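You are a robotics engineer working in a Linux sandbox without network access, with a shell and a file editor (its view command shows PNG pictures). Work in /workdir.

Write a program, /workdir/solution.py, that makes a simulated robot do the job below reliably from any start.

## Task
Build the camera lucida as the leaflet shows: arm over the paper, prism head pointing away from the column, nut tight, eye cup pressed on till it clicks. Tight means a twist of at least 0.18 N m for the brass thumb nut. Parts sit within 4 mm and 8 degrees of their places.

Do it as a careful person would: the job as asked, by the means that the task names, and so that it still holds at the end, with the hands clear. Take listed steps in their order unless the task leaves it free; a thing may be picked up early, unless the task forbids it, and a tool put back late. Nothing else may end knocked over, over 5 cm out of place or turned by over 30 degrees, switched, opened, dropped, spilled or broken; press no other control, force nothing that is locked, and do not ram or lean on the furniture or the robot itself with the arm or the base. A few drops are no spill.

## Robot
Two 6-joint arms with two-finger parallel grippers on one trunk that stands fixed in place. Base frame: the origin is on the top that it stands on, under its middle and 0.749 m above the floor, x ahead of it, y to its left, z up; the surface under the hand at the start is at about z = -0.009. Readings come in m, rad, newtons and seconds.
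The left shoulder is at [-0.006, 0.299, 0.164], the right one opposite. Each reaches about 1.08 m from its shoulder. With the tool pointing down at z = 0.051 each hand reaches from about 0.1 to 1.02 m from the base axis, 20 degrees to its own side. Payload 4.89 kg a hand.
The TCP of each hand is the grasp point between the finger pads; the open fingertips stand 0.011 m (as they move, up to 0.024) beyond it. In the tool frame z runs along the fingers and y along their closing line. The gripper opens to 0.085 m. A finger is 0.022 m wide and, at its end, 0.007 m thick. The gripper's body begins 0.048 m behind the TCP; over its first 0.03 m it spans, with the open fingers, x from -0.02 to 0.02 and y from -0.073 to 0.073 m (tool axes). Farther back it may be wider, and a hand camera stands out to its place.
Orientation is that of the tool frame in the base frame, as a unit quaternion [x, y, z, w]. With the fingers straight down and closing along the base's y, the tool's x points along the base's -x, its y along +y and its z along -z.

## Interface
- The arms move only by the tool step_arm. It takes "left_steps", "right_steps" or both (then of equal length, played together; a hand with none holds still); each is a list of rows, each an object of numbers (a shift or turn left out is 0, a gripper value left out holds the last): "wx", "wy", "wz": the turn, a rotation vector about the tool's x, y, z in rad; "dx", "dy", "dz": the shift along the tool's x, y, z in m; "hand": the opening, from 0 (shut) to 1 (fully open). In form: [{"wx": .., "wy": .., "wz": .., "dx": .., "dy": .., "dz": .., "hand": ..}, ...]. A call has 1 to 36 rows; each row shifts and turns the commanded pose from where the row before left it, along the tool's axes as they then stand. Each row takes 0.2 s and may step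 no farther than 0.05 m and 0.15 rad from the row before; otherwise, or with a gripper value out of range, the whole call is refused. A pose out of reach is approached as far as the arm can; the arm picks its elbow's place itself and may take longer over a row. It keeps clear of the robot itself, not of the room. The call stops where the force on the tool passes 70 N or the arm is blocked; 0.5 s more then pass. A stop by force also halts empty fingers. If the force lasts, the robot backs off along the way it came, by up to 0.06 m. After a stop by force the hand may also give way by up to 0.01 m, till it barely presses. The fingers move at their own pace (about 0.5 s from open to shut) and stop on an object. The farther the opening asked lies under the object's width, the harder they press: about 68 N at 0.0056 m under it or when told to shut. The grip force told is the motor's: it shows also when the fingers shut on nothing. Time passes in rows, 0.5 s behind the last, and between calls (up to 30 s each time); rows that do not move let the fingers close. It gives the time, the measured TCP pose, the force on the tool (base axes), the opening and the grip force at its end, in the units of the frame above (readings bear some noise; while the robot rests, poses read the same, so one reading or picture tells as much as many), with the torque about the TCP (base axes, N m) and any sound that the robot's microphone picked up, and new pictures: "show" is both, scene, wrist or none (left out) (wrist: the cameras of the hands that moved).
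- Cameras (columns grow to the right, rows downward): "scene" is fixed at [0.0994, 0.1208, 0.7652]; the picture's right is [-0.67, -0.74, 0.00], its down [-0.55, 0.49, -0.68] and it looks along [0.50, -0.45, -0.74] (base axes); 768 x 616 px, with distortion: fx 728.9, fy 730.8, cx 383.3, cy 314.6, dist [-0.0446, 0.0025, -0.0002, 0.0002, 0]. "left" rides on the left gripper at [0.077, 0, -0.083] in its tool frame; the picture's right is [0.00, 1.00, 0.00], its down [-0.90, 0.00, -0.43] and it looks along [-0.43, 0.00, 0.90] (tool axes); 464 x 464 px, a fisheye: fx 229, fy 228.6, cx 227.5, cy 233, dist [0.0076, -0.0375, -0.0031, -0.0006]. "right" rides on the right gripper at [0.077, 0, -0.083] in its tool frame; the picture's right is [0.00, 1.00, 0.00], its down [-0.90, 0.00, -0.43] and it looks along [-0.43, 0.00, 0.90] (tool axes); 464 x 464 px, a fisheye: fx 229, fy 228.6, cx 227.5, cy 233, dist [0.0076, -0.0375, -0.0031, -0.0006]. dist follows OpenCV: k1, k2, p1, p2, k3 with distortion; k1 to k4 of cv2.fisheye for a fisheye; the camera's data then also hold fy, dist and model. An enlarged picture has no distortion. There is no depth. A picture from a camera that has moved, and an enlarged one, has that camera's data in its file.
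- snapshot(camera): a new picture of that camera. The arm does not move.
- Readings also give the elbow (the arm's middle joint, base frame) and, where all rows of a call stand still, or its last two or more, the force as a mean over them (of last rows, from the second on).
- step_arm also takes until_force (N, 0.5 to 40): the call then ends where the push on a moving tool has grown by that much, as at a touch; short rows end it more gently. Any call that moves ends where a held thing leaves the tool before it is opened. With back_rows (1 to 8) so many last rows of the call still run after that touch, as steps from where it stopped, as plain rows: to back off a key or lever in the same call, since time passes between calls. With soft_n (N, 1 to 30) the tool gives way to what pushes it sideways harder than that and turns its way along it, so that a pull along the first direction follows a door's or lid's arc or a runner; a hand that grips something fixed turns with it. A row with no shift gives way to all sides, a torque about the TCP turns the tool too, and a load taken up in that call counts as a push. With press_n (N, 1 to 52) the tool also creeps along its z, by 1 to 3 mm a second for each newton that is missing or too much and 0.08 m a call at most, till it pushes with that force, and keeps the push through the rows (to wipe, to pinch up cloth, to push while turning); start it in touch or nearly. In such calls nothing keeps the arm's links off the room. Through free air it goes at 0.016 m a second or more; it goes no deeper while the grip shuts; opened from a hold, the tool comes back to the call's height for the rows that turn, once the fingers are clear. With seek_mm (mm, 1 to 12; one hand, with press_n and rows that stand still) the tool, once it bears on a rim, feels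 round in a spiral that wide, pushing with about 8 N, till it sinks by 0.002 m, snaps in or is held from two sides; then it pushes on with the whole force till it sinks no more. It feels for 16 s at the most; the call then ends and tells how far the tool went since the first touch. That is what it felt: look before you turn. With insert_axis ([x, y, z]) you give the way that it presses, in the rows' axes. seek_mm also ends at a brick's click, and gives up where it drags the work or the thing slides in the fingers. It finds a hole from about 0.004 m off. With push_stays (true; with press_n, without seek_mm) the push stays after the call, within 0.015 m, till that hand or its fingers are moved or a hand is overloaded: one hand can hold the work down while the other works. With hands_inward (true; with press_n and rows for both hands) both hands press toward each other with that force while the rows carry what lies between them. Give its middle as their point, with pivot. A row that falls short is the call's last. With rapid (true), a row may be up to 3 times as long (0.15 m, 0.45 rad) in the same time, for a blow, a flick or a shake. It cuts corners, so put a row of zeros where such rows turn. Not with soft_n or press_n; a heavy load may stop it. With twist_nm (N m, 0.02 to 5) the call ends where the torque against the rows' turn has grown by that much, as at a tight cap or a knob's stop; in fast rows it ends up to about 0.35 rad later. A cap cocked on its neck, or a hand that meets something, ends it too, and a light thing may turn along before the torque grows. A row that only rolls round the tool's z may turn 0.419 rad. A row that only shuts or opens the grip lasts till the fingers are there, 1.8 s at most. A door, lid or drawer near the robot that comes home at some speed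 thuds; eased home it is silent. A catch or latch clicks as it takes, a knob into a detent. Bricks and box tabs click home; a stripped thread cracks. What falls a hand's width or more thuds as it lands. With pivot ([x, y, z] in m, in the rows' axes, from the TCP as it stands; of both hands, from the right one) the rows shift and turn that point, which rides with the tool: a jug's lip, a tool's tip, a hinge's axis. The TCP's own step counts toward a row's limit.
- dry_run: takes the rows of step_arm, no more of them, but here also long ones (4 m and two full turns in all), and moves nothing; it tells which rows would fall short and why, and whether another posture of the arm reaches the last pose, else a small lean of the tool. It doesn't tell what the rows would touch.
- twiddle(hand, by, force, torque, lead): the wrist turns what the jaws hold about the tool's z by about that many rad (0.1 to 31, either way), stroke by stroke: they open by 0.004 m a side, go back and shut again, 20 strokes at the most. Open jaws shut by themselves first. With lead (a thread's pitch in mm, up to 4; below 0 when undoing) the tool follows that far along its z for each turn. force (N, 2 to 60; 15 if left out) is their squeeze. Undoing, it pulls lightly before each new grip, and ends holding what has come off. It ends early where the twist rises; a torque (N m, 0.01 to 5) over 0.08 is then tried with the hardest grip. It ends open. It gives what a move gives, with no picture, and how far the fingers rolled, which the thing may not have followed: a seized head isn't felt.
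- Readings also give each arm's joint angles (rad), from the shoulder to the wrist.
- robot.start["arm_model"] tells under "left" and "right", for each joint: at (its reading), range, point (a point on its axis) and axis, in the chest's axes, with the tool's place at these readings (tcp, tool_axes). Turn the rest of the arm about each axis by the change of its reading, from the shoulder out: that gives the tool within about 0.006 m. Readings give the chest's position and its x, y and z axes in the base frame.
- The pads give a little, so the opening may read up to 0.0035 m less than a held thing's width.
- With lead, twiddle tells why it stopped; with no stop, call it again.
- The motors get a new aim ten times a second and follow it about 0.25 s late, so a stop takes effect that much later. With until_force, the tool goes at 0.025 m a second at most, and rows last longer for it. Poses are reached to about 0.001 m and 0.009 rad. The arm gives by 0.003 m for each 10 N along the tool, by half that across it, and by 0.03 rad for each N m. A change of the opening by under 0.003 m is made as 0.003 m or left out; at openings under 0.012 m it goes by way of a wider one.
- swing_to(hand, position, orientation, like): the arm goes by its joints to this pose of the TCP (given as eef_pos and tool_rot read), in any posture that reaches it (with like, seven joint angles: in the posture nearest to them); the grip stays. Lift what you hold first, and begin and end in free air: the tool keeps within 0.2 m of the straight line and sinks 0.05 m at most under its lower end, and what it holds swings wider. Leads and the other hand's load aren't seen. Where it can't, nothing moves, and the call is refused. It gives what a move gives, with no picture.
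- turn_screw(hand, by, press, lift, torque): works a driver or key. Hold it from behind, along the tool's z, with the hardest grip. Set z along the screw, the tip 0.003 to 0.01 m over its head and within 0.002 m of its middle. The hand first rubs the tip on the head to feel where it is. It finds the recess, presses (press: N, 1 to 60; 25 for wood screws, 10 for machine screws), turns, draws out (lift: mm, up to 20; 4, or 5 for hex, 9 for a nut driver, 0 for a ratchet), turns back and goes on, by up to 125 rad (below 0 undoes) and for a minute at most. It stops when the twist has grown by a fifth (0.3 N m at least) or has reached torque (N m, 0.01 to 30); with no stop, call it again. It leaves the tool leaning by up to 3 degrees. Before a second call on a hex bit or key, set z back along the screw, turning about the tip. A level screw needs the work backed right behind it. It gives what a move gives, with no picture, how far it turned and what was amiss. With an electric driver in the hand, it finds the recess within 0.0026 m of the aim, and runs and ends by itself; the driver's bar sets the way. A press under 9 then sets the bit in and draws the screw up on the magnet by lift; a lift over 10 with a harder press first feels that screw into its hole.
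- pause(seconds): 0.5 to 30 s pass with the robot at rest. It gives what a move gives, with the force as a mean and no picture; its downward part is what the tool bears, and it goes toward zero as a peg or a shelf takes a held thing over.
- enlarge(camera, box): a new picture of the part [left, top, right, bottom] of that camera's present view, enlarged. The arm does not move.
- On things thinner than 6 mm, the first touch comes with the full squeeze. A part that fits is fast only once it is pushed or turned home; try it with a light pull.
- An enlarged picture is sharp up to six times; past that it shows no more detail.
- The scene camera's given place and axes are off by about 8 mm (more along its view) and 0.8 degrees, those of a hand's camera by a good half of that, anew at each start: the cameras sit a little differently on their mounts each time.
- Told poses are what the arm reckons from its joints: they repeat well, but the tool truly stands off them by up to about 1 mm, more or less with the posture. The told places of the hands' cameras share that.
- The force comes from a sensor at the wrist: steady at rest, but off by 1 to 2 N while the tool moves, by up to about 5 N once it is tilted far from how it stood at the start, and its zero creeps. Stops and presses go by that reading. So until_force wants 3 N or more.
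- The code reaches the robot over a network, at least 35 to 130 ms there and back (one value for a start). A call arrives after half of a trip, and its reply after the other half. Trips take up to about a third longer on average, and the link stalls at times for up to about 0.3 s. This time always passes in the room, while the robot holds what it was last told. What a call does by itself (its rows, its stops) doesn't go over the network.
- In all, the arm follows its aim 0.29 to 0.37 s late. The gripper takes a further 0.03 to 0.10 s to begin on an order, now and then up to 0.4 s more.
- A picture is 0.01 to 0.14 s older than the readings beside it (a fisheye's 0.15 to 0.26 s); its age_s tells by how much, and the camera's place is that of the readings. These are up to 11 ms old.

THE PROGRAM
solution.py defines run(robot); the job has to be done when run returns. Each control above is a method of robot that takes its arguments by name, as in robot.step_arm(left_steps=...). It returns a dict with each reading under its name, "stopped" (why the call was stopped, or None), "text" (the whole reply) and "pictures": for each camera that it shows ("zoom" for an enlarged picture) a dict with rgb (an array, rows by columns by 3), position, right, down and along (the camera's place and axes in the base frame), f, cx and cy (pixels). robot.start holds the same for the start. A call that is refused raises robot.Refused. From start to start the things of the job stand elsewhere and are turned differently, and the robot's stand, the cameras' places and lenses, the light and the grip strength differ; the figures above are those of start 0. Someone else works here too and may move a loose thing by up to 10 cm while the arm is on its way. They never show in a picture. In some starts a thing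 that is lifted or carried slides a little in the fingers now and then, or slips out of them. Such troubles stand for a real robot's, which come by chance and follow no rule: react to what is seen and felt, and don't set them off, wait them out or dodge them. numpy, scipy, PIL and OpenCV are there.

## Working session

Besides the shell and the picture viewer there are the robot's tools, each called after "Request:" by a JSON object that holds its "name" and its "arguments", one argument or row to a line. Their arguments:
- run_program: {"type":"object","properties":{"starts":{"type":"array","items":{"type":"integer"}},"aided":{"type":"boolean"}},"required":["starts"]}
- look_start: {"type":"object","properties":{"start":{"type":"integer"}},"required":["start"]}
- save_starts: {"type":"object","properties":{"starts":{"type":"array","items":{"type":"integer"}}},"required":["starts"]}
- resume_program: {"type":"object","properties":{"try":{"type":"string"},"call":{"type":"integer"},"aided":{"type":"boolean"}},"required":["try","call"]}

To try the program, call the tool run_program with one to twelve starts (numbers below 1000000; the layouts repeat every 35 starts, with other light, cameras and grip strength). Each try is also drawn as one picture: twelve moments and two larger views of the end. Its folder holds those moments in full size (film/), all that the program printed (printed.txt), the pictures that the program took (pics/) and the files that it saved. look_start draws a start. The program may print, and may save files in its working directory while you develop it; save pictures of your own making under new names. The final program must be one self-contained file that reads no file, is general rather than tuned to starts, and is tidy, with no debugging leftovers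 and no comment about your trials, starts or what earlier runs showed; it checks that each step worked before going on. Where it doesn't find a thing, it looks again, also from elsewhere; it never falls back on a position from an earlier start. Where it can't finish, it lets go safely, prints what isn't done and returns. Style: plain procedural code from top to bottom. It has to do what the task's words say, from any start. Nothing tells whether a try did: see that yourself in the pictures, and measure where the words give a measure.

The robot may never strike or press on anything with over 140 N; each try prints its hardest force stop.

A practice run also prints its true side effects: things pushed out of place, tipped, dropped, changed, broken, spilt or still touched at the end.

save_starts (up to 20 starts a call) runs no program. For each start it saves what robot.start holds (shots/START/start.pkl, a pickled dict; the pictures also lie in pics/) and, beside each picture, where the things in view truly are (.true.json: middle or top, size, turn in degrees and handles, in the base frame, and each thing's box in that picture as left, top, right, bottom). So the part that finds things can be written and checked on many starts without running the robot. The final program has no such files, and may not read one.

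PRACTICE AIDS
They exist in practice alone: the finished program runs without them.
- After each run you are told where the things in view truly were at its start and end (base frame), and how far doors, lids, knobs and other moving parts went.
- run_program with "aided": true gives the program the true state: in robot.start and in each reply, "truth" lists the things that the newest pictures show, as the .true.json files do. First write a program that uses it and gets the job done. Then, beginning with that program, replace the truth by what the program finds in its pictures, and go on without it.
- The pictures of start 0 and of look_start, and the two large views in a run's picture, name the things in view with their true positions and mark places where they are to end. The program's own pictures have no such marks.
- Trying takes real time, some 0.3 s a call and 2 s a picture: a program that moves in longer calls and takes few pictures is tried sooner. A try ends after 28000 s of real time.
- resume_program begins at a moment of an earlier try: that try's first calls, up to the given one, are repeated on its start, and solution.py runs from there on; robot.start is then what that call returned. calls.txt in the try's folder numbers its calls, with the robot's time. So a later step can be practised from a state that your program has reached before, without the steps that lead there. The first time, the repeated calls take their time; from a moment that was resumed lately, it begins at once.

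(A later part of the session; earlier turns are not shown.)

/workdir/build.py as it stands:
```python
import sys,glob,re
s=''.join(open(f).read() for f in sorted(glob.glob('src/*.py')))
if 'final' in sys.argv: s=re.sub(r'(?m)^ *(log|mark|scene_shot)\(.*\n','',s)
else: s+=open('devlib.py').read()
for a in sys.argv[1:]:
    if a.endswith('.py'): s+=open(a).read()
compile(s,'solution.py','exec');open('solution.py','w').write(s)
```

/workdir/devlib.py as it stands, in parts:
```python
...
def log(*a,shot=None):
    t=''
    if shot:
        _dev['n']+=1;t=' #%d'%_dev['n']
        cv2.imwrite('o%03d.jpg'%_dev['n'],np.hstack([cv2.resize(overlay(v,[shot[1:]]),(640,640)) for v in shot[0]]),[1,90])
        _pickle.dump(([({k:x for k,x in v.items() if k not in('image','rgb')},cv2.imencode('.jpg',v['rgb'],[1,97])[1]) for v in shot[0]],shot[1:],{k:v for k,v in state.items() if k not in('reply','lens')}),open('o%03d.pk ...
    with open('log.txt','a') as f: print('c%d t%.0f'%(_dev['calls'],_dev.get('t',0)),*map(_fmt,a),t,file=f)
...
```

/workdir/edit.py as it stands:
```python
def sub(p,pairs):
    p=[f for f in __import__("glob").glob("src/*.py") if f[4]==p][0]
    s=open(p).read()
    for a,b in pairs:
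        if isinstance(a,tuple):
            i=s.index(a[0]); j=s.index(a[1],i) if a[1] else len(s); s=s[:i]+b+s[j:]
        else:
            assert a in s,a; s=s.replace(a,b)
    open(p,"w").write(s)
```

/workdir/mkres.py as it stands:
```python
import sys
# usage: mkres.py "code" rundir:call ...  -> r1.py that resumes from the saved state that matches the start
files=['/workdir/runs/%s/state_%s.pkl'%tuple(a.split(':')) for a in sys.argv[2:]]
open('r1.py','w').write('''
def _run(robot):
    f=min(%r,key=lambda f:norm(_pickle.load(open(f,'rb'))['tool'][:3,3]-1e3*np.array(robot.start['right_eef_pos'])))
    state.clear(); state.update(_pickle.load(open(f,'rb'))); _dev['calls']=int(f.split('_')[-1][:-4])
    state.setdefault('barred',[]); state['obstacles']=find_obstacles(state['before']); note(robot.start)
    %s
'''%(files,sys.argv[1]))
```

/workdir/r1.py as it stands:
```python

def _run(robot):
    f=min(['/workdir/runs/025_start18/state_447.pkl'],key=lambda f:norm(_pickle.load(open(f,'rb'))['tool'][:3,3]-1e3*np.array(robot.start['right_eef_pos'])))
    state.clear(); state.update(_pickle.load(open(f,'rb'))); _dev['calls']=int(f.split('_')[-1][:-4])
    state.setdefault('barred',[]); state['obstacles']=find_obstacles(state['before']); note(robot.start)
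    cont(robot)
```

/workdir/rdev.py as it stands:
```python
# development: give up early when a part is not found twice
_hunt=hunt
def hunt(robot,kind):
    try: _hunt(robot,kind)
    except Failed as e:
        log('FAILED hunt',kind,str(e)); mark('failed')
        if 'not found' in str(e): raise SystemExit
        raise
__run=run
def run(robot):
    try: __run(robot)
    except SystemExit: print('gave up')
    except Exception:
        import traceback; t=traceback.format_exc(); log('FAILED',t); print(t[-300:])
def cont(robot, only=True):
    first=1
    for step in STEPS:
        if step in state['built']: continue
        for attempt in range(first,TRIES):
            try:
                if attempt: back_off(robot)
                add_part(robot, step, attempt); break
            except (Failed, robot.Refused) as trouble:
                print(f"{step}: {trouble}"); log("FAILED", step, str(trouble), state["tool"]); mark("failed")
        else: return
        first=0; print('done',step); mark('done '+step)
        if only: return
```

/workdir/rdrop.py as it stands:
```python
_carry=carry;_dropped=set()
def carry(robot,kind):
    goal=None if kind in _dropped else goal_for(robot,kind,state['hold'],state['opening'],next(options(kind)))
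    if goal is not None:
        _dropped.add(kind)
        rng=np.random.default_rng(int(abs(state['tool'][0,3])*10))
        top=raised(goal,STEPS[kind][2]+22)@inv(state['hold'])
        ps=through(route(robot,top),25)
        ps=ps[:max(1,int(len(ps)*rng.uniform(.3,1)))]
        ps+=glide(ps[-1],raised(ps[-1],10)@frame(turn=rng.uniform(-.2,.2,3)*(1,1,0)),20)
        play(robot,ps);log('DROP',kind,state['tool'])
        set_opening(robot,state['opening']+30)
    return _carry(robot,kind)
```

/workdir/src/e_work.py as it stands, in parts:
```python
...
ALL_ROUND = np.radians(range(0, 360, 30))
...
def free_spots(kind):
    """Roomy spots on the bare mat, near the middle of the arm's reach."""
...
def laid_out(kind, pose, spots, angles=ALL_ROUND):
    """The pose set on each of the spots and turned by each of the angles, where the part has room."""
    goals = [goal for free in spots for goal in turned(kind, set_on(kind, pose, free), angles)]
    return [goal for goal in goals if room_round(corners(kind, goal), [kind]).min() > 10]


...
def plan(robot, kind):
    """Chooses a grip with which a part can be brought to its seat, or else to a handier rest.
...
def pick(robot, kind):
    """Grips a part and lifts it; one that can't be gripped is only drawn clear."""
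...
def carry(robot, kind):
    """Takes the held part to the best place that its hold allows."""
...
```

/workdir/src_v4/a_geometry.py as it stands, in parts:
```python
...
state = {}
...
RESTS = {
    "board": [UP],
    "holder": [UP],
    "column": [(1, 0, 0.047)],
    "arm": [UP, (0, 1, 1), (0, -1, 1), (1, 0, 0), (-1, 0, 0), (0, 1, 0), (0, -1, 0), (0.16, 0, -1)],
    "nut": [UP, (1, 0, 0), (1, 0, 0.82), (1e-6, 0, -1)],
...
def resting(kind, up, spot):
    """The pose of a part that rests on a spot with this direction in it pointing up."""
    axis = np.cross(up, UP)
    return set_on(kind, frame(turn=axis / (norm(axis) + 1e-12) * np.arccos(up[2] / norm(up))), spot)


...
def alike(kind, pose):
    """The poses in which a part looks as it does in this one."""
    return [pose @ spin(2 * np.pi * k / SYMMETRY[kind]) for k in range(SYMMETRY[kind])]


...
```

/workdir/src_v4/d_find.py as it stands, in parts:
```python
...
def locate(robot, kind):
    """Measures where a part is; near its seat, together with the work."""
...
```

```bash
cd /workdir && for s in 25 26 27 28; do echo == $s; W=130 ./lg 032_start$s "FLIP|plan|FAILED|drag|hunt" 40; done
```

```text
== 25
c61 t78 FLIP column [1 0 0.05] 
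c75 t99 plan column depth 0 up [1.00 0.00 0.05] grip [0 0 103] width 23.08 10 tool <720.91 -307.72 129.29|14.6 -0.4 179.3>v roll -
c108 t156 plan column depth 32.69 up [0.00 0.00 1.00] grip [0 0 64] width 13.56 10 tool <401.86 -221.50 26.47|-12.7 -23.9 59.7>v r
c154 t234 FLIP arm [1 0 0] 
c169 t257 plan arm depth 0 up [1.00 0.00 0.00] grip [34 0 7.50] width 25.00 10 tool <610.45 -210.39 25.29|-28.7 7.8 -16.0>v roll -
c190 t305 FLIP arm [0.16 0 -1] 
c205 t328 plan arm depth 0 up [0.16 0.00 -0.99] grip [34 0 7.50] width 25.00 10 tool <384.67 -226.06 59.57|29.9 0.3 -179.6>v roll 
c240 t388 plan arm depth 0 up [1.00 0.00 0.00] grip [34 0 7.50] width 25.00 10 tool <404.07 -225.88 25.24|-36.0 -0.2 179.8>v roll 
c275 t444 plan arm depth 29.33 up [-0.00 -0.01 1.00] grip [34 0 7.50] width 25.00 10 tool <561.40 -254.93 63.10|-45.0 -0.6 -179.1>
c324 t532 FLIP nut [1 0 0] 
c341 t555 plan nut depth 0 up [1.00 0.00 0.00] grip [0 0 10] width 25.00 10 tool <304.87 -191.02 26.01|29.1 -7.8 165.3>v roll 0.83
c360 t590 FLIP nut [0.00 0 -1] 
c374 t610 plan nut depth 0 up [0.00 0.00 -1.00] grip [-5 0 8] width 25.00 10 tool <601.38 -217.99 24.94|13.7 26.1 -118.3>v roll -1
c408 t670 plan nut depth 0 up [1.00 0.00 0.00] grip [-5 0 8] width 25.00 10 tool <592.24 -205.36 25.36|29.2 7.2 -164.7>v roll -0.1
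c441 t728 plan nut depth 0 up [0.00 0.00 1.00] grip [0 0 10] width 25.00 10 tool <595.61 -213.40 27.05|14.4 25.9 -119.8>v roll -1.
c475 t786 plan nut depth 14.91 up [-0.02 -0.00 1.00] grip [0 0 10] width 25.00 10 tool <600.89 -203.31 24.33|0.1 1.0 -165.0>v roll
c565 t1049 FLIP head [1 0 0] 
c579 t1070 plan head depth 0 up [1.00 0.00 0.00] grip [-2 0 13.50] width 28.85 10 tool <347.71 -326.63 25.90|-11.1 27.7 -67.4>v ro
c599 t1116 FLIP head [0.29 0 -1] 
c613 t1136 plan head depth 0 up [0.28 0.00 -0.96] grip [-2 0 13.50] width 28.85 10 tool <592.19 -216.87 31.14|15.4 26.0 -120.2>v r
c647 t1198 plan head depth 0 up [1.00 0.00 0.00] grip [-2 0 13.50] width 28.85 10 tool <397.27 -219.87 27.82|-44.2 0.5 179.4>v rol
c680 t1259 plan head depth 13.46 up [-0.00 -0.01 1.00] grip [-2 0 13.50] width 28.85 10 tool <607.24 -206.18 29.97|-44.3 -0.4 -179
c733 t1342 FLIP cup [1 0 0.09] 
c748 t1365 plan cup depth 0 up [1.00 0.00 0.09] grip [0 0 9] width 25.00 10 tool <479.85 -224.76 25.74|30.4 1.6 -176.0>v roll 0.09
c767 t1401 FLIP cup [0.00 0 -1] 
c786 t1441 drag [-17.50 30.31 0.00] <330.90 -202.60 44.90|-0.2 -0.5 -179.7>v <346.97 -232.77 49.61|0.0 0.0 180.0>v {'contact_force
c790 t1448 FAILED Traceback (most recent call last):
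    log('FLIP',kind,up); locate(robot,kind); pick(robot,kind); carry(robot,kind)
== 26
c73 t95 FLIP column [1 0 0.05] 
c87 t116 plan column depth 0 up [1.00 0.00 0.05] grip [0 0 64] width 13.01 10 tool <609.58 -378.36 74.49|45.1 2.9 -176.0>v roll -0
c120 t178 plan column depth 31.37 up [0.00 0.00 1.00] grip [0 0 64] width 13.01 10 tool <510.18 -158.61 20.99|-27.2 -0.0 0.1>v rol
c167 t269 FLIP arm [1 0 0] 
c181 t291 plan arm depth 0 up [1.00 0.00 0.00] grip [34 0 7.50] width 23.99 10 tool <735.02 -338.42 20.24|14.5 3.6 -166.5>v roll -
c200 t328 FLIP arm [0.16 0 -1] 
c214 t349 plan arm depth 0 up [0.16 0.00 -0.99] grip [34 0 7.50] width 23.99 10 tool <497.99 -173.54 53.16|14.5 25.8 -120.0>v roll
c248 t410 plan arm depth 0 up [1.00 0.00 0.00] grip [34 0 7.50] width 23.99 10 tool <506.69 -153.87 20.29|0.0 -36.1 90.9>v roll 2.
c284 t471 plan arm depth 0 up [1.00 -0.00 -0.00] grip [34 0 7.50] width 23.99 10 tool <644.75 -275.42 53.91|0.2 -0.0 -179.9>v roll
c317 t526 plan arm depth 0 up [1.00 -0.00 -0.00] grip [34 0 7.50] width 23.99 10 tool <506.54 -153.14 53.92|0.1 0.0 -89.8>v roll -
c353 t599 plan arm depth 28.14 up [-0.00 -0.00 1.00] grip [34 0 7.50] width 23.99 10 tool <401.52 -431.62 49.19|-25.5 -48.7 -120.0
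c402 t688 FLIP nut [1 0 0] 
c416 t708 plan nut depth 0 up [1.00 0.00 0.00] grip [0 0 10] width 23.99 10 tool <306.89 -445.03 20.96|-4.2 -29.9 82.8>v roll 1.55
c436 t749 FLIP nut [0.00 0 -1] 
c457 t789 drag [-17.50 30.31 0.00] <489.10 -128.40 31.30|0.1 -0.2 -149.7>v <506.74 -158.10 42.08|0.0 0.0 -150.0>v {'contact_force'
c460 t795 FAILED Traceback (most recent call last):
    log('FLIP',kind,up); locate(robot,kind); pick(robot,kind); carry(robot,kind)
== 27
c64 t90 FLIP column [1 0 0.05] 
c78 t110 plan column depth 0 up [1.00 0.00 0.05] grip [0 0 103] width 22.95 10 tool <598.46 -425.42 125.88|12.1 -8.7 144.5>v roll 
c112 t168 plan column depth 32.52 up [0.00 0.00 1.00] grip [0 0 64] width 13.49 10 tool <533.50 -318.89 23.03|-0.1 -27.7 89.9>v ro
c158 t246 FLIP arm [1 0 0] 
c172 t266 plan arm depth 0 up [1.00 0.00 0.00] grip [34 0 7.50] width 24.87 10 tool <546.17 -532.55 22.47|-24.6 15.9 147.8>v roll 
c191 t304 FLIP arm [0.16 0 -1] 
c206 t328 plan arm depth 0 up [0.16 0.00 -0.99] grip [34 0 7.50] width 24.87 10 tool <625.74 -324.63 56.23|-25.6 14.7 -30.7>v roll
c242 t406 plan arm depth 0 up [1.00 0.00 0.00] grip [34 0 7.50] width 24.87 10 tool <534.07 -319.10 24.40|-0.3 20.7 -88.8>v roll -
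c278 t479 plan arm depth 29.17 up [-0.00 0.00 1.00] grip [34 0 7.50] width 24.87 10 tool <533.10 -306.73 59.83|-0.3 -45.2 89.6>v r
c326 t562 FLIP nut [1 0 0] 
c341 t583 plan nut depth 0 up [1.00 0.00 0.00] grip [0 0 10] width 24.87 10 tool <333.59 -524.67 22.60|1.5 -14.9 92.8>v roll 0.83 
c361 t628 FLIP nut [0.00 0 -1] 
c375 t648 plan nut depth 0 up [0.00 0.00 -1.00] grip [0 0 10] width 24.87 10 tool <535.18 -339.50 17.28|-0.3 60.4 90.3>v roll 0.68
c409 t709 plan nut depth 0 up [1.00 0.00 0.00] grip [-5 0 8] width 24.87 10 tool <513.93 -535.40 22.44|29.8 0.2 -180.0>v roll -0.6
c444 t773 plan nut depth 14.82 up [-0.01 -0.00 1.00] grip [0 0 10] width 24.87 10 tool <536.11 -338.85 21.06|0.9 45.6 -91.3>v roll
c540 t1092 FLIP head [1 0 0] 
c554 t1114 plan head depth 0 up [1.00 0.00 0.00] grip [-2 0 13.50] width 28.69 10 tool <190.78 -273.08 20.73|-43.7 -10.2 -165.2>v 
c575 t1155 FLIP head [0.29 0 -1] 
c590 t1181 plan head depth 0 up [0.28 0.00 -0.96] grip [-2 0 13.50] width 28.69 10 tool <534.08 -335.70 28.64|0.1 29.6 -89.9>v rol
c624 t1249 plan head depth 0 up [1.00 0.00 0.00] grip [-2 0 13.50] width 28.69 10 tool <525.25 -537.80 26.78|-25.6 14.4 149.7>v ro
c657 t1306 plan head depth 13.39 up [-0.00 0.00 1.00] grip [-2 0 13.50] width 28.69 10 tool <529.81 -535.76 26.78|-44.1 -0.1 0.6>v
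c714 t1395 FLIP cup [1 0 0.09] 
c728 t1417 plan cup depth 0 up [1.00 0.00 0.09] grip [0 0 9] width 24.87 10 tool <212.72 -413.77 22.90|-21.3 -20.1 42.5>v roll 2.2
c749 t1461 FLIP cup [0.00 0 -1] 
c768 t1500 drag [17.50 30.31 0.00] <552.90 -292.60 38.50|0.1 -0.8 -179.8>v <534.97 -320.21 46.51|0.0 0.0 180.0>v {'contact_force':
c772 t1507 FAILED Traceback (most recent call last):
    log('FLIP',kind,up); locate(robot,kind); pick(robot,kind); carry(robot,kind)
== 28
c61 t79 FLIP column [1 0 0.05] 
c75 t100 plan column depth 0 up [1.00 0.00 0.05] grip [0 0 64] width 13.23 10 tool <682.81 -279.34 82.08|43.9 8.2 -168.4>v roll -0
c108 t159 plan column depth 31.91 up [0.00 0.00 1.00] grip [0 0 64] width 13.23 10 tool <446.40 -218.56 26.73|-23.4 -13.3 30.1>v r
c153 t236 FLIP arm [1 0 0] 
c167 t257 plan arm depth 0 up [1.00 0.00 0.00] grip [34 0 7.50] width 24.40 10 tool <685.94 -408.86 26.92|-0.7 30.0 -88.4>v roll -
c188 t301 FLIP arm [0.16 0 -1] 
c203 t323 plan arm depth 0 up [0.16 0.00 -0.99] grip [34 0 7.50] width 24.40 10 tool <428.76 -219.40 59.72|30.1 -0.1 179.9>v roll 
c236 t379 plan arm depth 0 up [1.00 0.00 0.00] grip [34 0 7.50] width 24.40 10 tool <448.88 -216.94 25.72|-31.3 -16.7 -149.9>v rol
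c271 t438 plan arm depth 28.62 up [-0.00 -0.00 1.00] grip [34 0 7.50] width 24.40 10 tool <459.56 -218.93 56.15|-59.9 -0.3 -179.8>
c319 t518 FLIP nut [1 0 0] 
c336 t541 plan nut depth 0 up [1.00 0.00 0.00] grip [0 0 10] width 24.40 10 tool <344.92 -250.87 25.81|20.9 -20.3 134.8>v roll 1.2
c356 t577 FLIP nut [0.00 0 -1] 
c370 t596 plan nut depth 0 up [0.00 0.00 -1.00] grip [-5 0 8] width 24.40 10 tool <607.99 -386.39 26.60|0.5 29.5 -91.1>v roll -2.0
c404 t655 plan nut depth 0 up [1.00 0.00 0.00] grip [-5 0 8] width 24.40 10 tool <606.44 -367.81 26.32|0.4 -30.3 89.9>v roll 1.65 
c438 t711 plan nut depth 0 up [0.00 0.00 1.00] grip [0 0 10] width 24.40 10 tool <608.21 -385.92 28.18|0.3 30.1 -90.6>v roll -2.02
c472 t770 plan nut depth 14.55 up [-0.01 -0.00 1.00] grip [0 0 10] width 24.40 10 tool <606.29 -374.95 25.36|-0.2 0.5 135.1>v roll
c641 t1167 FLIP head [1 0 0] 
c656 t1189 plan head depth 0 up [1.00 0.00 0.00] grip [-2 0 13.50] width 28.15 10 tool <540.84 -207.25 26.83|5.1 -29.6 99.4>v roll
c675 t1225 FLIP head [0.29 0 -1] 
c689 t1246 plan head depth 0 up [0.28 0.00 -0.96] grip [-2 0 13.50] width 28.15 10 tool <360.73 -239.74 32.75|13.6 8.1 -150.7>v ro
c722 t1304 plan head depth 0 up [1.00 0.00 0.00] grip [-2 0 13.50] width 28.15 10 tool <373.14 -231.62 30.88|-24.8 -13.9 30.1>v ro
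c760 t1364 plan head depth 0 up [1.00 -0.01 0.01] grip [-2 0 13.50] width 28.15 10 tool <373.13 -234.15 33.67|-0.5 -0.4 179.9>v ro
c793 t1415 plan head depth 0 up [0.00 0.00 1.00] grip [-2 0 13.50] width 28.15 10 tool <369.38 -242.31 35.75|0.1 28.8 -91.2>v roll
c827 t1478 plan head depth 13.14 up [0.00 -0.00 1.00] grip [-2 0 13.50] width 28.15 10 tool <366.75 -236.20 27.84|0.4 0.3 -150.5>v
c882 t1568 FLIP cup [1 0 0.09] 
c897 t1590 plan cup depth 0 up [1.00 0.00 0.09] grip [0 0 9] width 24.40 10 tool <549.31 -146.72 27.09|30.4 -0.4 179.2>v roll 0.31
c916 t1625 FLIP cup [0.00 0 -1] 
c935 t1666 drag [-17.50 30.31 0.00] <355.90 -202.40 43.10|0.5 -0.1 -180.0>v <371.91 -232.31 49.61|0.0 0.0 180.0>v {'contact_force'
c939 t1672 FAILED Traceback (most recent call last):
    log('FLIP',kind,up); locate(robot,kind); pick(robot,kind); carry(robot,kind)
```

```bash
cd /workdir && W=200 ./lg 032_start28 "twi|seated. nut" 40; cat > rflip.py <<'E'
_mount=mount;_options=options;_flipped=set(['column','arm','nut','head'])
def mount(robot,kind):
    global options
    if kind not in _flipped:
        _flipped.add(kind)
        try:
            for up in [RESTS[kind][1]]:
                def options(kind):
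                    s=free_spots(kind); yield laid_out(kind,resting(kind,up,s[0]),s),0,1.4
                log('FLIP',kind,up); locate(robot,kind)
                if plan(robot,kind): pick(robot,kind); carry(robot,kind)
        finally: options=_options
    return _mount(robot,kind)
E
ls runs/032_start25/state_*; tail -3 runs/032_start25/calls.txt | cut -c1-200
```

```text
c402 t655 seated? nut <-111.67 38.68 -126.89|0.5 0.5 -108.1>v 
c436 t711 seated? nut <-116.04 31.21 -129.41|18.8 71.2 172.3> 
c470 t770 seated? nut <-111.23 38.32 -141.48|-0.8 0.5 71.8> 
c513 t822 seated? nut <0.55 0.24 2.16|-0.5 0.5 -0.2> 
c520 t899 twiddle None 18.15 <-0.58 1.26 26.26|0.3 -1.2 179.0>v 
c521 t966 twiddle the twist at the wrist rose to the torque asked for 15.12 <-0.54 0.60 22.27|-0.5 -1.2 -121.8>v 
c529 t986 twist 14 [0.09 0.16 0.20 0.18 0.16] sunk 4.85 33.10 
c561 t1040 twiddle the twist at the wrist rose to the torque asked for 0.02 <-0.08 -0.29 26.39|0.3 0.3 -42.5>v 
c564 t1046 twist 22 [] sunk 6.03 32.50 
c596 t1099 twiddle the twist at the wrist rose to the torque asked for 0.02 <-0.24 -0.66 26.52|0.4 0.2 -46.6>v 
c608 t1122 twist 6 [0.10 0.04 0.01 0.13 0.22 0.26 0.22 0.21 0.15 0.12] sunk 2.20 32.50 
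c632 t1149 seated? nut <-0.15 -0.19 -0.98|-0.4 -0.5 2.3> 
runs/032_start25/state_145.pkl
runs/032_start25/state_2.pkl
runs/032_start25/state_315.pkl
runs/032_start25/state_516.pkl
runs/032_start25/state_52.pkl
runs/032_start25/state_556.pkl
runs/032_start25/state_724.pkl
788 1443.8 s step_arm
789 1446.2 s step_arm
790 1447.9 s step_arm
```

```bash
cd /workdir && grep -H " twist [0-9]" runs/01[89]*/log.txt runs/02*/log.txt runs/032*/log.txt | sed 's/runs.//; s/.log.txt//' | cut -c1-150
```

```text
022_start0:c252 t646 twist 14 [0.13 0.15 0.21 0.25 0.24 0.32] sunk 0.14 67.40 
022_start1:c226 t564 twist 14 [0.16 0.18 0.22 0.25 0.29] sunk -0.17 41.00 
022_start12:c210 t556 twist 14 [0.17 0.23 0.25 0.31] sunk 0.04 55.30 
022_start13:c225 t572 twist 14 [0.14 0.15 0.20 0.24 0.26 0.28] sunk -0.10 69.80 
022_start6:c248 t608 twist 14 [0.15 0.14 0.10 0.10 0.18 0.25 0.30] sunk 2.71 34.80 
022_start8:c212 t515 twist 14 [0.08 0.25 0.32] sunk -0.34 92.60 
025_start16:c545 t1362 twist 14 [0.17 0.23 0.27] sunk -0.11 93.20 
025_start17:c812 t2184 twist 14 [0.12 0.19 0.22 0.26 0.29] sunk -0.07 90.60 
028_start15:c626 t1490 twist 14 [0.07 0.18 0.21 0.23 0.18 0.16 0.20 0.26 0.29] sunk 1.65 33.40 
032_start25:c531 t1002 twist 14 [0.16 0.19 0.25 0.26 0.30] sunk 0.01 65.80 
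032_start27:c505 t1044 twist 14 [0.08 0.04 0.12 0.18 0.23 0.27] sunk 1.77 32.90 
032_start28:c529 t986 twist 14 [0.09 0.16 0.20 0.18 0.16] sunk 4.85 33.10 
032_start28:c564 t1046 twist 22 [] sunk 6.03 32.50 
032_start28:c608 t1122 twist 6 [0.10 0.04 0.01 0.13 0.22 0.26 0.22 0.21 0.15 0.12] sunk 2.20 32.50 
```

```bash
cd /workdir && python3 - <<'E'
from edit import sub
sub('e',[('for push in (14, 22, 6):','for push in (14, 7, 22):')])
E
cat > rflip.py <<'E'
_mount=mount;_options=options;_flipped=set(['column','arm','nut','head'])
def mount(robot,kind):
    global options
    if kind not in _flipped:
        _flipped.add(kind)
        try:
            for up in [RESTS[kind][1],RESTS[kind][-1]]:
                def options(kind):
                    s=free_spots(kind); yield laid_out(kind,resting(kind,up,s[0]),s),0,1.4
                    yield laid_out(kind,state['poses'][kind],s,ALL_ROUND[3:6]),0,1.3
                for _ in range(4):
                    log('FLIP',kind,up); locate(robot,kind)
                    if max(w[2,:3]@up for w in alike(kind,state['poses'][kind]))>.95: break
                    if plan(robot,kind): pick(robot,kind); carry(robot,kind)
        finally: options=_options
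    return _mount(robot,kind)
E
python3 mkres.py "cont(robot)" 032_start25:724 && python3 build.py rflip.py r1.py rdev.py
```

```text
(no output)
```

Request:
{"name": "resume_program", "arguments": {
  "try": "032_start25",
  "call": 724,
  "aided": true
}}

```text
start 25: the program ran to its end; ended at 1765 s after 295 calls; force stops 0; side effects: none; picture: runs/033_start25/film.png
truly, at the start (base frame, m): lucida board middle [0.522, -0.376, 0.025], turned 178.0 degrees; brass column middle [0.728, -0.308, 0.072], turned 178.0 degrees; prism arm middle [0.604, -0.209, 0.012], turned -17.0 degrees; prism head middle [0.345, -0.321, 0.014], turned -68.0 degrees; brass thumb nut middle [0.315, -0.194, 0.005], turned -161.0 degrees; eye cup middle [0.491, -0.224, 0.006], turned 173.0 degrees; leaflet middle [0.63, -0.591, 0.13], turned -172.0 degrees; column holder middle [0.728, -0.308, 0.011], turned 178.0 degrees
truly, at the end (base frame, m): lucida board middle [0.522, -0.377, 0.025], turned 178.0 degrees; brass column middle [0.606, -0.38, 0.087], turned -2.0 degrees; prism arm middle [0.567, -0.379, 0.14], turned 177.0 degrees; prism head middle [0.52, -0.377, 0.157], turned 178.0 degrees; brass thumb nut middle [0.605, -0.38, 0.149], turned -126.0 degrees; eye cup middle [0.51, -0.377, 0.175], turned 168.0 degrees; leaflet middle [0.63, -0.591, 0.13], turned -172.0 degrees; column holder middle [0.728, -0.308, 0.011], turned 178.0 degrees; grid pane middle [0.9, -0.313, 0.052], turned -83.0 degrees
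done cup
```

```bash
cd /workdir && W=170 ./lg 033_start25 "FLIP|plan|FAILED|drag|hunt|examine cup|press|down" 60
```

```text
c728 t1327 FLIP cup [1 0 0.09] 
c741 t1355 examine cup 0.96 <491.31 -224.00 -2.30|-0.3 -0.1 6.3> change <1.75 1.53 -0.06|-0.3 -0.1 3.0>  #1
c743 t1355 plan cup depth 0 up [1.00 0.00 0.09] grip [0 0 9] width 25.00 10 tool <480.10 -225.27 25.62|30.1 3.2 -173.8>v roll 0.04 
c745 t1355 plan cup depth 0 up [1.00 0.00 0.09] grip [0 0 9] width 25.00 10 tool <480.10 -225.27 25.62|30.1 3.2 -173.8>v roll 0.04 
c761 t1386 down -0.95 <-0.98 -0.24 0.23|-0.4 0.3 -0.1> [-1.80 -0.20 0.00] 
c764 t1393 FLIP cup [1 0 0.09] 
c776 t1413 examine cup 0.88 <371.13 -225.00 8.31|58.9 30.1 -114.4> change <-1.08 -0.60 -0.39|1.9 -0.3 5.0>  #7
c776 t1413 FLIP cup [0.00 0 -1] 
c789 t1440 examine cup 0.86 <371.13 -224.92 7.85|59.1 29.9 -105.3> change <-0.47 -0.03 -0.02|-0.0 0.2 1.8>  #8
c791 t1440 plan cup depth 0 up [0.99 -0.12 0.12] grip [0 0 9] width 25.00 10 tool <381.62 -221.10 25.75|-10.3 1.7 -148.1>v roll -0.40 
c793 t1440 plan cup depth 0 up [0.99 -0.12 0.12] grip [0 0 9] width 25.00 10 tool <381.62 -221.10 25.75|-10.3 1.7 -148.1>v roll -0.40 
c809 t1470 down -2.29 <-2.29 0.13 -0.16|0.1 -0.3 0.0> [-2.30 -0.50 0.30] 
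c812 t1476 FLIP cup [0.00 0 -1] 
c824 t1492 examine cup 0.88 <383.38 -228.23 8.03|-31.0 58.1 5.8> change <-2.25 0.80 -0.50|-0.2 -1.1 7.6>  #14
c826 t1492 plan cup depth 0 up [0.96 -0.25 0.12] grip [0 0 9] width 25.00 10 tool <377.83 -224.14 27.15|3.4 10.2 121.2>v roll 1.10 
c828 t1492 plan cup depth 0 up [0.98 0.14 0.12] grip [0 0 9] width 25.00 10 tool <377.91 -223.91 25.91|3.4 10.2 121.2>v roll 1.10 
c844 t1518 down -2.11 <-2.32 0.33 1.05|0.1 0.2 -0.3> [-1.90 0.80 0.40] 
c847 t1523 FLIP cup [0.00 0 -1] 
c859 t1543 examine cup 0.92 <384.56 -217.14 8.00|-58.5 -30.6 -6.6> change <-2.81 0.14 0.64|-0.2 0.4 2.9>  #20
c861 t1543 plan cup depth 0 up [0.99 0.09 0.12] grip [0 0 9] width 25.00 10 tool <379.71 -221.84 25.96|-8.5 1.0 -149.2>v roll -0.37 
c863 t1543 plan cup depth 0 up [0.99 0.09 0.12] grip [0 0 9] width 25.00 10 tool <379.71 -221.84 25.96|-8.5 1.0 -149.2>v roll -0.37 
c879 t1573 down -1.97 <-1.97 -0.12 -0.11|-0.4 0.2 -0.3> [-2.20 0.60 0.70] 
c882 t1579 FLIP cup [0.00 0 -1] 
c894 t1595 examine cup 0.94 <375.90 -213.39 8.19|30.6 -58.4 71.1> change <-1.76 -1.79 -0.36|0.2 -0.0 -2.9>  #26
c896 t1595 plan cup depth 0 up [0.98 0.14 0.12] grip [0 0 9] width 25.00 10 tool <383.56 -221.64 26.03|-10.9 2.9 118.8>v roll 1.19 
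c898 t1595 plan cup depth 0 up [0.98 0.14 0.12] grip [0 0 9] width 25.00 10 tool <383.56 -221.64 26.03|-10.9 2.9 118.8>v roll 1.19 
c914 t1622 down -2.59 <-2.58 0.41 -0.85|-0.6 -0.3 -0.0> [-1.60 -0.10 -0.20] 
c929 t1647 examine cup 0.90 <372.68 -226.98 8.75|59.2 30.3 165.8> change <-2.13 1.48 -0.23|-1.9 0.2 3.0>  #32
c931 t1647 plan cup depth 6.73 up [-0.02 -0.01 1.00] grip [0 0 9] width 25.00 10 tool <393.06 -213.22 28.52|-31.4 -22.2 -154.2>v roll -0.09 
c948 t1682 down 5.22 <-0.33 -0.01 5.23|-0.1 -0.1 -0.2> [-0.40 0.40 0.40] 
c949 t1683 down 0.88 <-0.40 -0.26 0.89|-0.6 0.1 -0.2> [-1.00 -0.30 2.00] 
c979 t1710 examine cup 0.96 <510.93 -376.64 168.19|-1.2 -0.7 174.6> change <-0.40 0.30 0.27|0.0 0.3 -3.4>  #39
c986 t1731 press 5 [-2.60 0.80 5.80] None 13.30 <0.33 -1.07 41.43|0.2 0.4 -20.9>v 
c987 t1733 press 10 [-4.80 1.00 10.10] None 13.30 <0.44 -1.06 41.13|0.2 0.4 -20.9>v 
c988 t1736 press 20 [-8.10 1.00 18.60] snap 13.30 <1.23 -0.82 39.33|0.4 0.5 -20.9>v 
c1019 t1765 examine cup 0.96 <510.80 -376.49 166.84|-0.6 0.3 177.1> change <0.17 -0.12 -1.35|-0.4 -1.0 2.5>  #46
```

```bash
cd /workdir && python3 build.py rdrop.py rdev.py
```

```text
(no output)
```

Request:
{"name": "run_program", "arguments": {
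  "starts": [29,30,31,32,33,34],
  "aided": true
}}

```text
start 29: the program ran to its end; ended at 2541 s after 1405 calls; force stops 0; side effects: none; picture: runs/034_start29/film.png
truly, at the start (base frame, m): lucida board middle [0.453, -0.436, 0.024], turned -178.0 degrees; brass column middle [0.637, -0.425, 0.071], turned -175.0 degrees; prism arm middle [0.667, -0.314, 0.011], turned 102.0 degrees; prism head middle [0.55, -0.229, 0.013], turned 87.0 degrees; brass thumb nut middle [0.234, -0.236, 0.004], turned -1.0 degrees; eye cup middle [0.473, -0.307, 0.005], turned -119.0 degrees; leaflet middle [0.47, -0.66, 0.129], turned 180.0 degrees; column holder middle [0.637, -0.425, 0.01], turned -175.0 degrees
truly, at the end (base frame, m): lucida board middle [0.454, -0.435, 0.024], turned -178.0 degrees; brass column middle [0.538, -0.432, 0.086], turned 2.0 degrees; prism arm middle [0.499, -0.433, 0.139], turned -178.0 degrees; prism head middle [0.452, -0.434, 0.156], turned -179.0 degrees; brass thumb nut middle [0.537, -0.432, 0.148], turned -11.0 degrees; eye cup middle [0.442, -0.434, 0.174], turned 2.0 degrees; column holder middle [0.641, -0.434, 0.01], turned 176.0 degrees; grid pane middle [0.827, -0.402, 0.055], turned -91.0 degrees; leaflet middle [0.47, -0.66, 0.129], turned 180.0 degrees; black thumb nut middle [0.792, -0.261, 0.004], turned 179.0 degrees; pane holder middle [0.826, -0.402, 0.009], turned 179.0 degrees; black thumb nut middle [0.857, -0.272, 0.004], turned 179.0 degrees
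column: it slipped out of the fingers
column: it slipped out of the fingers
arm: it slipped out of the fingers
nut: it slipped out of the fingers
nut: it has been moved
The nut took 0.28 N m.
head: it slipped out of the fingers
head: it slipped out of the fingers
head: it slipped out of the fingers
cup: it slipped out of the fingers
cup: it slipped out of the fingers
The camera lucida is built.

start 30: the program ran to its end; ended at 2204 s after 1224 calls; force stops 0; side effects: none; picture: runs/034_start30/film.png
truly, at the start (base frame, m): lucida board middle [0.444, -0.471, 0.024], turned 175.0 degrees; brass column middle [0.613, -0.567, 0.071], turned 178.0 degrees; prism arm middle [0.709, -0.327, 0.011], turned 56.0 degrees; prism head middle [0.245, -0.439, 0.014], turned -89.0 degrees; brass thumb nut middle [0.307, -0.338, 0.005], turned 142.0 degrees; eye cup middle [0.623, -0.343, 0.005], turned -153.0 degrees; leaflet middle [0.404, -0.715, 0.124], turned 171.0 degrees
truly, at the end (base frame, m): lucida board middle [0.441, -0.471, 0.024], turned 175.0 degrees; brass column middle [0.525, -0.479, 0.087], turned 85.0 degrees; prism arm middle [0.487, -0.475, 0.14], turned 175.0 degrees; prism head middle [0.44, -0.471, 0.156], turned 175.0 degrees; brass thumb nut middle [0.524, -0.479, 0.148], turned -70.0 degrees; eye cup middle [0.43, -0.471, 0.175], turned 75.0 degrees; column holder middle [0.613, -0.567, 0.011], turned 178.0 degrees; black thumb nut middle [0.806, -0.355, 0.005], turned 173.0 degrees; grid pane middle [0.826, -0.498, 0.054], turned -97.0 degrees; pane holder middle [0.824, -0.498, 0.009], turned 173.0 degrees; black thumb nut middle [0.869, -0.373, 0.005], turned 173.0 degrees; leaflet middle [0.404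, -0.715, 0.124], turned 171.0 degrees
column: it slipped out of the fingers
arm: it slipped out of the fingers
arm: the arm did not arrive
nut: it has been moved
nut: it slipped out of the fingers
The nut took 0.34 N m.
head: it slipped out of the fingers
head: the fingers met something on their way to it
head: it slipped out of the fingers
cup: it slipped out of the fingers
The camera lucida is built.

start 31: the program ran to its end; ended at 2265 s after 1237 calls; force stops 0; side effects: none; picture: runs/034_start31/film.png
truly, at the start (base frame, m): lucida board middle [0.521, -0.373, 0.023], turned -178.0 degrees; brass column middle [0.73, -0.332, 0.071], turned -168.0 degrees; prism arm middle [0.647, -0.189, 0.01], turned 82.0 degrees; prism head middle [0.326, -0.383, 0.013], turned -92.0 degrees; brass thumb nut middle [0.422, -0.255, 0.004], turned 34.0 degrees; eye cup middle [0.275, -0.313, 0.005], turned -30.0 degrees; leaflet middle [0.494, -0.613, 0.129], turned 177.0 degrees; column holder middle [0.73, -0.332, 0.01], turned -168.0 degrees
truly, at the end (base frame, m): lucida board middle [0.521, -0.373, 0.023], turned -178.0 degrees; brass column middle [0.606, -0.369, 0.086], turned -178.0 degrees; prism arm middle [0.567, -0.371, 0.139], turned -178.0 degrees; prism head middle [0.52, -0.372, 0.156], turned -178.0 degrees; brass thumb nut middle [0.605, -0.369, 0.148], turned 84.0 degrees; eye cup middle [0.51, -0.373, 0.174], turned -101.0 degrees; column holder middle [0.732, -0.332, 0.01], turned -167.0 degrees; leaflet middle [0.494, -0.613, 0.129], turned 177.0 degrees; grid pane middle [0.888, -0.347, 0.05], turned -86.0 degrees; black thumb nut middle [0.842, -0.209, 0.004], turned -176.0 degrees; pane holder middle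 [0.886, -0.347, 0.007], turned -176.0 degrees
column: it slipped out of the fingers
arm: it slipped out of the fingers
nut: it slipped out of the fingers
The nut took 0.23 N m.
head: it slipped out of the fingers
cup: it slipped out of the fingers
cup: not seen in place: nut, arm, column, board
cup: it slipped out of the fingers
The camera lucida is built.

start 32: the program ran to its end; ended at 2591 s after 1246 calls; force stops 0; side effects: cl cup on the floor; picture: runs/034_start32/film.png
truly, at the start (base frame, m): lucida board middle [0.432, -0.356, 0.02], turned 169.0 degrees; brass column middle [0.616, -0.419, 0.066], turned -159.0 degrees; prism arm middle [0.641, -0.185, 0.008], turned -106.0 degrees; prism head middle [0.226, -0.214, 0.011], turned -50.0 degrees; brass thumb nut middle [0.218, -0.407, 0.002], turned -17.0 degrees; eye cup middle [0.447, -0.213, 0.002], turned -25.0 degrees; leaflet middle [0.53, -0.585, 0.118], turned -173.0 degrees; column holder middle [0.616, -0.419, 0.007], turned -159.0 degrees; black thumb nut middle [0.78, -0.189, 0.002], turned -178.0 degrees
truly, at the end (base frame, m): 
column: it slipped out of the fingers
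column: the fingers met something on their way to it
arm: it slipped out of the fingers
arm: it slipped out of the fingers
arm: it slipped out of the fingers
nut: it slipped out of the fingers
The nut took 0.32 N m.
head: it slipped out of the fingers
head: it slipped out of the fingers
cup: it slipped out of the fingers
gave up

start 33: the program ran to its end; ended at 2556 s after 1311 calls; force stops 0; side effects: cl column was dropped, not set down; cl arm was dropped, not set down; picture: runs/034_start33/film.png
truly, at the start (base frame, m): lucida board middle [0.485, -0.394, 0.021], turned -174.0 degrees; brass column middle [0.657, -0.455, 0.067], turned -173.0 degrees; prism arm middle [0.711, -0.338, 0.009], turned -25.0 degrees; prism head middle [0.251, -0.245, 0.011], turned 33.0 degrees; brass thumb nut middle [0.487, -0.187, 0.003], turned 110.0 degrees; eye cup middle [0.378, -0.256, 0.003], turned -131.0 degrees; leaflet middle [0.511, -0.654, 0.13], turned -177.0 degrees; column holder middle [0.657, -0.455, 0.008], turned -173.0 degrees
truly, at the end (base frame, m): lucida board middle [0.485, -0.394, 0.021], turned -174.0 degrees; brass column middle [0.565, -0.385, 0.082], turned -84.0 degrees; prism arm middle [0.528, -0.389, 0.133], turned -174.0 degrees; prism head middle [0.483, -0.393, 0.149], turned -174.0 degrees; brass thumb nut middle [0.565, -0.385, 0.141], turned 161.0 degrees; eye cup middle [0.474, -0.394, 0.166], turned -43.0 degrees; column holder middle [0.657, -0.456, 0.008], turned -173.0 degrees; leaflet middle [0.511, -0.654, 0.13], turned -177.0 degrees; grid pane middle [0.858, -0.428, 0.056], turned -92.0 degrees; black thumb nut middle [0.826, -0.287, 0.003], turned 178.0 degrees; pane holder middle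 [0.856, -0.428, 0.008], turned 178.0 degrees; black thumb nut middle [0.89, -0.299, 0.003], turned 178.0 degrees
column: it slipped out of the fingers
arm: it slipped out of the fingers
arm: it is not in the fingers as it should be
arm: it is not in the fingers as it should be
arm: the fingers did not take it properly
nut: it slipped out of the fingers
The nut took 0.25 N m.
head: it slipped out of the fingers
cup: it slipped out of the fingers
The camera lucida is built.

start 34: the program ran to its end; ended at 2583 s after 1341 calls; force stops 0; side effects: none; picture: runs/034_start34/film.png
truly, at the start (base frame, m): lucida board middle [0.587, -0.244, 0.02], turned -74.0 degrees; brass column middle [0.811, -0.279, 0.068], turned 164.0 degrees; prism arm middle [0.739, -0.111, 0.006], turned 50.0 degrees; prism head middle [0.371, -0.399, 0.009], turned -21.0 degrees; brass thumb nut middle [0.34, -0.162, 0.0], turned 156.0 degrees; eye cup middle [0.439, -0.293, 0.0], turned 58.0 degrees; leaflet middle [0.593, -0.551, 0.124], turned -156.0 degrees; black thumb nut middle [0.888, -0.143, 0.0], turned -171.0 degrees; black thumb nut middle [0.954, -0.143, 0.0], turned -171.0 degrees; column holder middle [0.811, -0.279, 0.006], turned 164.0 degrees
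truly, at the end (base frame, m): lucida board middle [0.586, -0.243, 0.02], turned -74.0 degrees; brass column middle [0.564, -0.16, 0.084], turned 16.0 degrees; prism arm middle [0.574, -0.198, 0.138], turned -75.0 degrees; prism head middle [0.587, -0.244, 0.156], turned -75.0 degrees; brass thumb nut middle [0.564, -0.161, 0.147], turned -40.0 degrees; eye cup middle [0.59, -0.254, 0.174], turned 12.0 degrees; leaflet middle [0.593, -0.551, 0.124], turned -156.0 degrees; column holder middle [0.843, -0.285, 0.006], turned 125.0 degrees
column: it slipped out of the fingers
arm: it has been moved
arm: it slipped out of the fingers
nut: it slipped out of the fingers
The nut took 0.31 N m.
head: it slipped out of the fingers
head: it is not in the fingers as it should be
cup: it slipped out of the fingers
The camera lucida is built.
```

```bash
cd /workdir; c(){ echo "== $1 $2"; grep -E -B${3:-6} -A${4:-1} "$2" runs/034_start$1/log.txt | grep -v MARK | cut -c1-210; }; c 30 "did not arrive|met something" 5; c 31 "not seen in place" 8; c 31 " twist [0-9]" 0 0; c 32 "met something" 5; c 33 "as it should be|properly" 6 3; c 34 "as it should" 6 6
```

```text
== 30 did not arrive|met something
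c330 t622 plan arm depth 0 up [-1.00 0.00 0.00] grip [20 0 7.50] width 14.38 10 tool <573.38 -379.15 20.98|-5.8 -59.4 -97.0>v roll -0.98 
c335 t641 still there arm 0.96 [-0.06 0.10 0.08]  #53
c338 t648 hold arm 0.89 0.89 opening 14.30 45.70 change <0.01 0.12 0.27|0.0 -0.0 0.0>  #54
c340 t650 hold arm 0.86 0.55 opening 14.30 45.90 change <0.49 0.12 0.10|-2.1 -0.0 -0.1>  #55
c344 t659 hold arm 0.54 0.31 opening 14.30 47.10 change <1.23 -0.10 6.82|-6.3 0.2 -0.1>  #56
c346 t664 FAILED arm the arm did not arrive <431.40 -291.60 108.50|22.4 -0.2 -180.0>v 
--
c862 t1640 dry right hand would fall short: row 21, 22, 23 (row 21: the arm would meet the robot's body; short by 0.008 m and 
c863 t1640 dry right hand would fall short: row 17, 18, 19 (row 17: the arm would meet the robot's body; short by 0.005 m and 
c864 t1640 dry right hand would fall short: row 20, 23, 24 (row 20: the arm would meet the robot's body; short by 0.012 m and 
c866 t1640 plan head depth 0 up [1.00 0.00 0.00] grip [-2 0 13.50] width 28.76 10 tool <158.84 -315.06 19.51|22.9 -62.1 -64.1>v roll -0.30 
c871 t1662 still there head 0.83 [-0.04 -1.08 0.15]  #131
c872 t1665 FAILED head the fingers met something on their way to it <149.60 -293.60 27.50|23.1 -62.0 -64.3>v 
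== 31 not seen in place
c917 t1740 hunt cup [235.27 -276.53 -3.38] 0.93 <232.30 -273.68 13.06|-0.5 0.4 173.8>v  #140
c930 t1776 examine cup 0.89 <232.10 -273.70 13.22|-0.6 -0.2 176.6>v change <0.19 -0.04 -0.16|-0.0 -0.6 -2.8>  #141
c934 t1784 spot board 0.76 <437.08 -376.19 -2.64|-0.0 0.0 2.4>  #142
c958 t1807 examine head 0.66 <520.12 -372.39 140.19|-0.4 -1.1 1.8> change <-1.35 0.24 0.47|-0.5 -1.1 -0.6>  #143
c958 t1807 examine nut 0.08 <439.08 -378.20 145.93|0.7 -0.3 2.4> change <1.92 -2.11 6.21|0.6 -0.3 0.0>  #144
c958 t1807 examine arm 0.20 <437.63 -375.62 131.63|1.1 -3.9 3.2> change <0.58 0.54 6.29|0.9 -4.0 0.7>  #145
c958 t1807 examine column 0.21 <442.82 -372.75 12.68|-0.9 0.4 2.5> change <5.88 3.19 -5.76|-0.9 0.5 0.1>  #146
c958 t1807 examine board 0.46 <436.65 -376.26 -2.56|-0.0 -0.0 2.4> change <-0.44 -0.05 0.08|0.0 -0.0 -0.0>  #147
c958 t1807 FAILED cup not seen in place: nut, arm, column, board <521.47 -372.39 253.05|0.0 0.1 54.5>v 
== 31  twist [0-9]
c546 t1148 twist 14 [0.00 0.06 0.18] sunk 4.01 38.60 
--
c589 t1227 twist 7 [0.03 0.13 0.18 0.21 0.23 0.17 0.17 0.12 0.08] sunk 2.18 38.80 
== 32 met something
c224 t525 spot board 0.98 <513.33 -371.69 -4.64|-0.0 0.0 169.7>  #41
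c236 t547 examine board 0.97 <512.85 -370.73 -4.66|-0.1 0.0 169.7> change <0.64 -0.86 -0.02|0.1 0.0 -0.0>  #42
c236 t547 seated? column <-149.46 -7.64 -14.51|-63.7 -26.2 -63.8> 
c238 t547 plan column depth 31.53 up [-0.00 0.00 1.00] grip [0 0 64] width 13.08 10 tool <722.23 -372.52 22.82|-11.9 -3.4 15.9>v roll 2.77 
c242 t554 still there column 0.88 [-0.25 0.21 0.50]  #43
c244 t564 FAILED column the fingers met something on their way to it <727.20 -372.40 43.00|-10.6 -3.4 16.4>v 
== 33 as it should be|properly
c364 t696 seated? arm <81.60 -133.05 -110.67|83.9 -6.1 115.0> 
c366 t696 plan arm depth 0 up [1.00 0.00 0.00] grip [34 0 7.50] width 24.02 10 tool <462.10 -263.21 57.01|-0.1 0.1 -179.3>v roll 0.04 
c370 t708 still there arm 0.58 [-0.55 -0.17 0.27]  #61
c373 t715 hold arm 0.53 0.53 opening 25.20 78.00 change <0.16 0.16 0.05|-0.0 -0.1 -0.1>  #62
c375 t718 hold arm 0.50 0.50 opening 25.20 78.00 change <0.16 0.03 -0.14|-0.1 -0.0 -0.1>  #63
c379 t726 hold arm 0.46 0.46 opening 25.20 78.70 change <0.04 0.09 0.03|-0.1 0.0 -0.0>  #64
c379 t726 FAILED arm it is not in the fingers as it should be <549.11 -237.39 78.08|-0.4 -0.1 -89.5>v 
c383 t730 hold arm 0.46 0.46 opening 25.20 78.00 change <0.09 0.05 0.00|-0.1 -0.1 -0.1>  #65
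c402 t768 examine arm 0.65 <469.41 -262.48 8.33|-89.0 -1.0 -67.4> change <0.39 0.21 -0.46|0.0 -0.9 -0.1>  #66
c402 t768 seated? arm <81.09 -133.58 -110.75|84.3 -5.7 107.8> 
c404 t768 plan arm depth 0 up [1.00 0.00 0.00] grip [34 0 7.50] width 24.02 10 tool <462.50 -262.65 56.92|-0.0 0.1 -179.0>v roll 0.04 
c408 t780 still there arm 0.61 [-0.13 -0.76 -0.18]  #67
c411 t788 hold arm 0.54 0.54 opening 25.20 78.00 change <0.07 -0.29 -0.17|0.3 0.0 0.0>  #68
c413 t791 hold arm 0.51 0.51 opening 25.20 78.50 change <0.13 0.00 -0.08|0.0 0.0 -0.0>  #69
c417 t798 hold arm 0.47 0.47 opening 25.20 78.10 change <-0.00 0.11 0.15|0.0 0.1 -0.1>  #70
c417 t798 FAILED arm it is not in the fingers as it should be <549.59 -237.43 78.60|-0.3 0.3 -89.0>v 
c421 t803 hold arm 0.46 0.46 opening 25.20 78.30 change <-0.01 0.11 0.11|-0.0 0.0 -0.1>  #71
c440 t841 examine arm 0.66 <469.55 -262.77 8.23|-89.5 -0.5 -64.0> change <0.31 0.01 -0.93|-0.4 -0.7 -0.2>  #72
c440 t841 seated? arm <80.98 -133.27 -110.85|83.7 -6.3 108.8> 
c442 t841 plan arm depth 0 up [1.00 0.00 0.00] grip [34 0 7.50] width 24.02 10 tool <462.68 -262.95 56.82|-0.1 0.1 -179.5>v roll 0.05 
c446 t852 still there arm 0.55 [0.20 -0.72 -0.17]  #73
c449 t861 hold arm 0.44 0.44 opening 25.20 78.20 change <-0.06 -0.12 0.12|0.0 -0.1 -0.1>  #74
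c452 t867 FAILED arm the fingers did not take it properly <463.20 -263.50 116.40|0.1 0.1 -179.4>v 
c468 t893 examine arm 0.66 <469.49 -263.20 8.22|-88.4 -1.6 -57.3> change <-0.01 -0.43 0.07|-0.0 -1.1 0.1>  #75
c468 t893 seated? arm <81.09 -132.85 -110.87|84.8 -5.2 110.0> 
== 34 as it should
c927 t1889 examine head 0.83 <390.19 -220.61 13.64|-59.5 30.5 21.1>v change <-0.02 -0.37 -0.77|0.3 -0.5 -0.4>  #149
c927 t1889 seated? head <-69.58 -182.01 -124.41|-44.2 -45.8 122.1>v 
c929 t1889 plan head depth 13.89 up [0.00 0.00 1.00] grip [-2 0 13.50] width 29.75 10 tool <367.38 -207.29 28.42|38.0 -20.9 149.1>v roll 1.08 
c933 t1899 still there head 0.85 [-0.00 0.40 -0.03]  #150
c936 t1905 hold head 0.95 0.95 opening 29.40 44.50 change <0.10 0.48 -1.10|-0.6 -0.1 -0.3>  #151
c938 t1908 hold head 0.33 0.16 opening 29.40 44.10 change <7.21 -0.01 5.03|-3.0 -0.0 0.0>  #152
c938 t1908 FAILED head it is not in the fingers as it should be <367.77 -207.76 72.64|38.1 -20.9 148.9>v 
c942 t1912 hold head 0.32 0.19 opening 29.40 44.10 change <5.20 -0.00 3.89|1.8 0.1 0.3>  #153
c961 t1949 examine head 0.21 <470.18 -411.21 1.71|-35.4 23.8 150.3> change <12.29 1.23 4.45|-0.7 -3.7 -0.1>  #154
c966 t1960 spot cup 0.88 <417.63 -324.86 -8.36|0.0 -0.0 -9.6>  #155
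c984 t1990 recognise 0.35 0.77 
c984 t1990 recognise 0.20 0.77 
```

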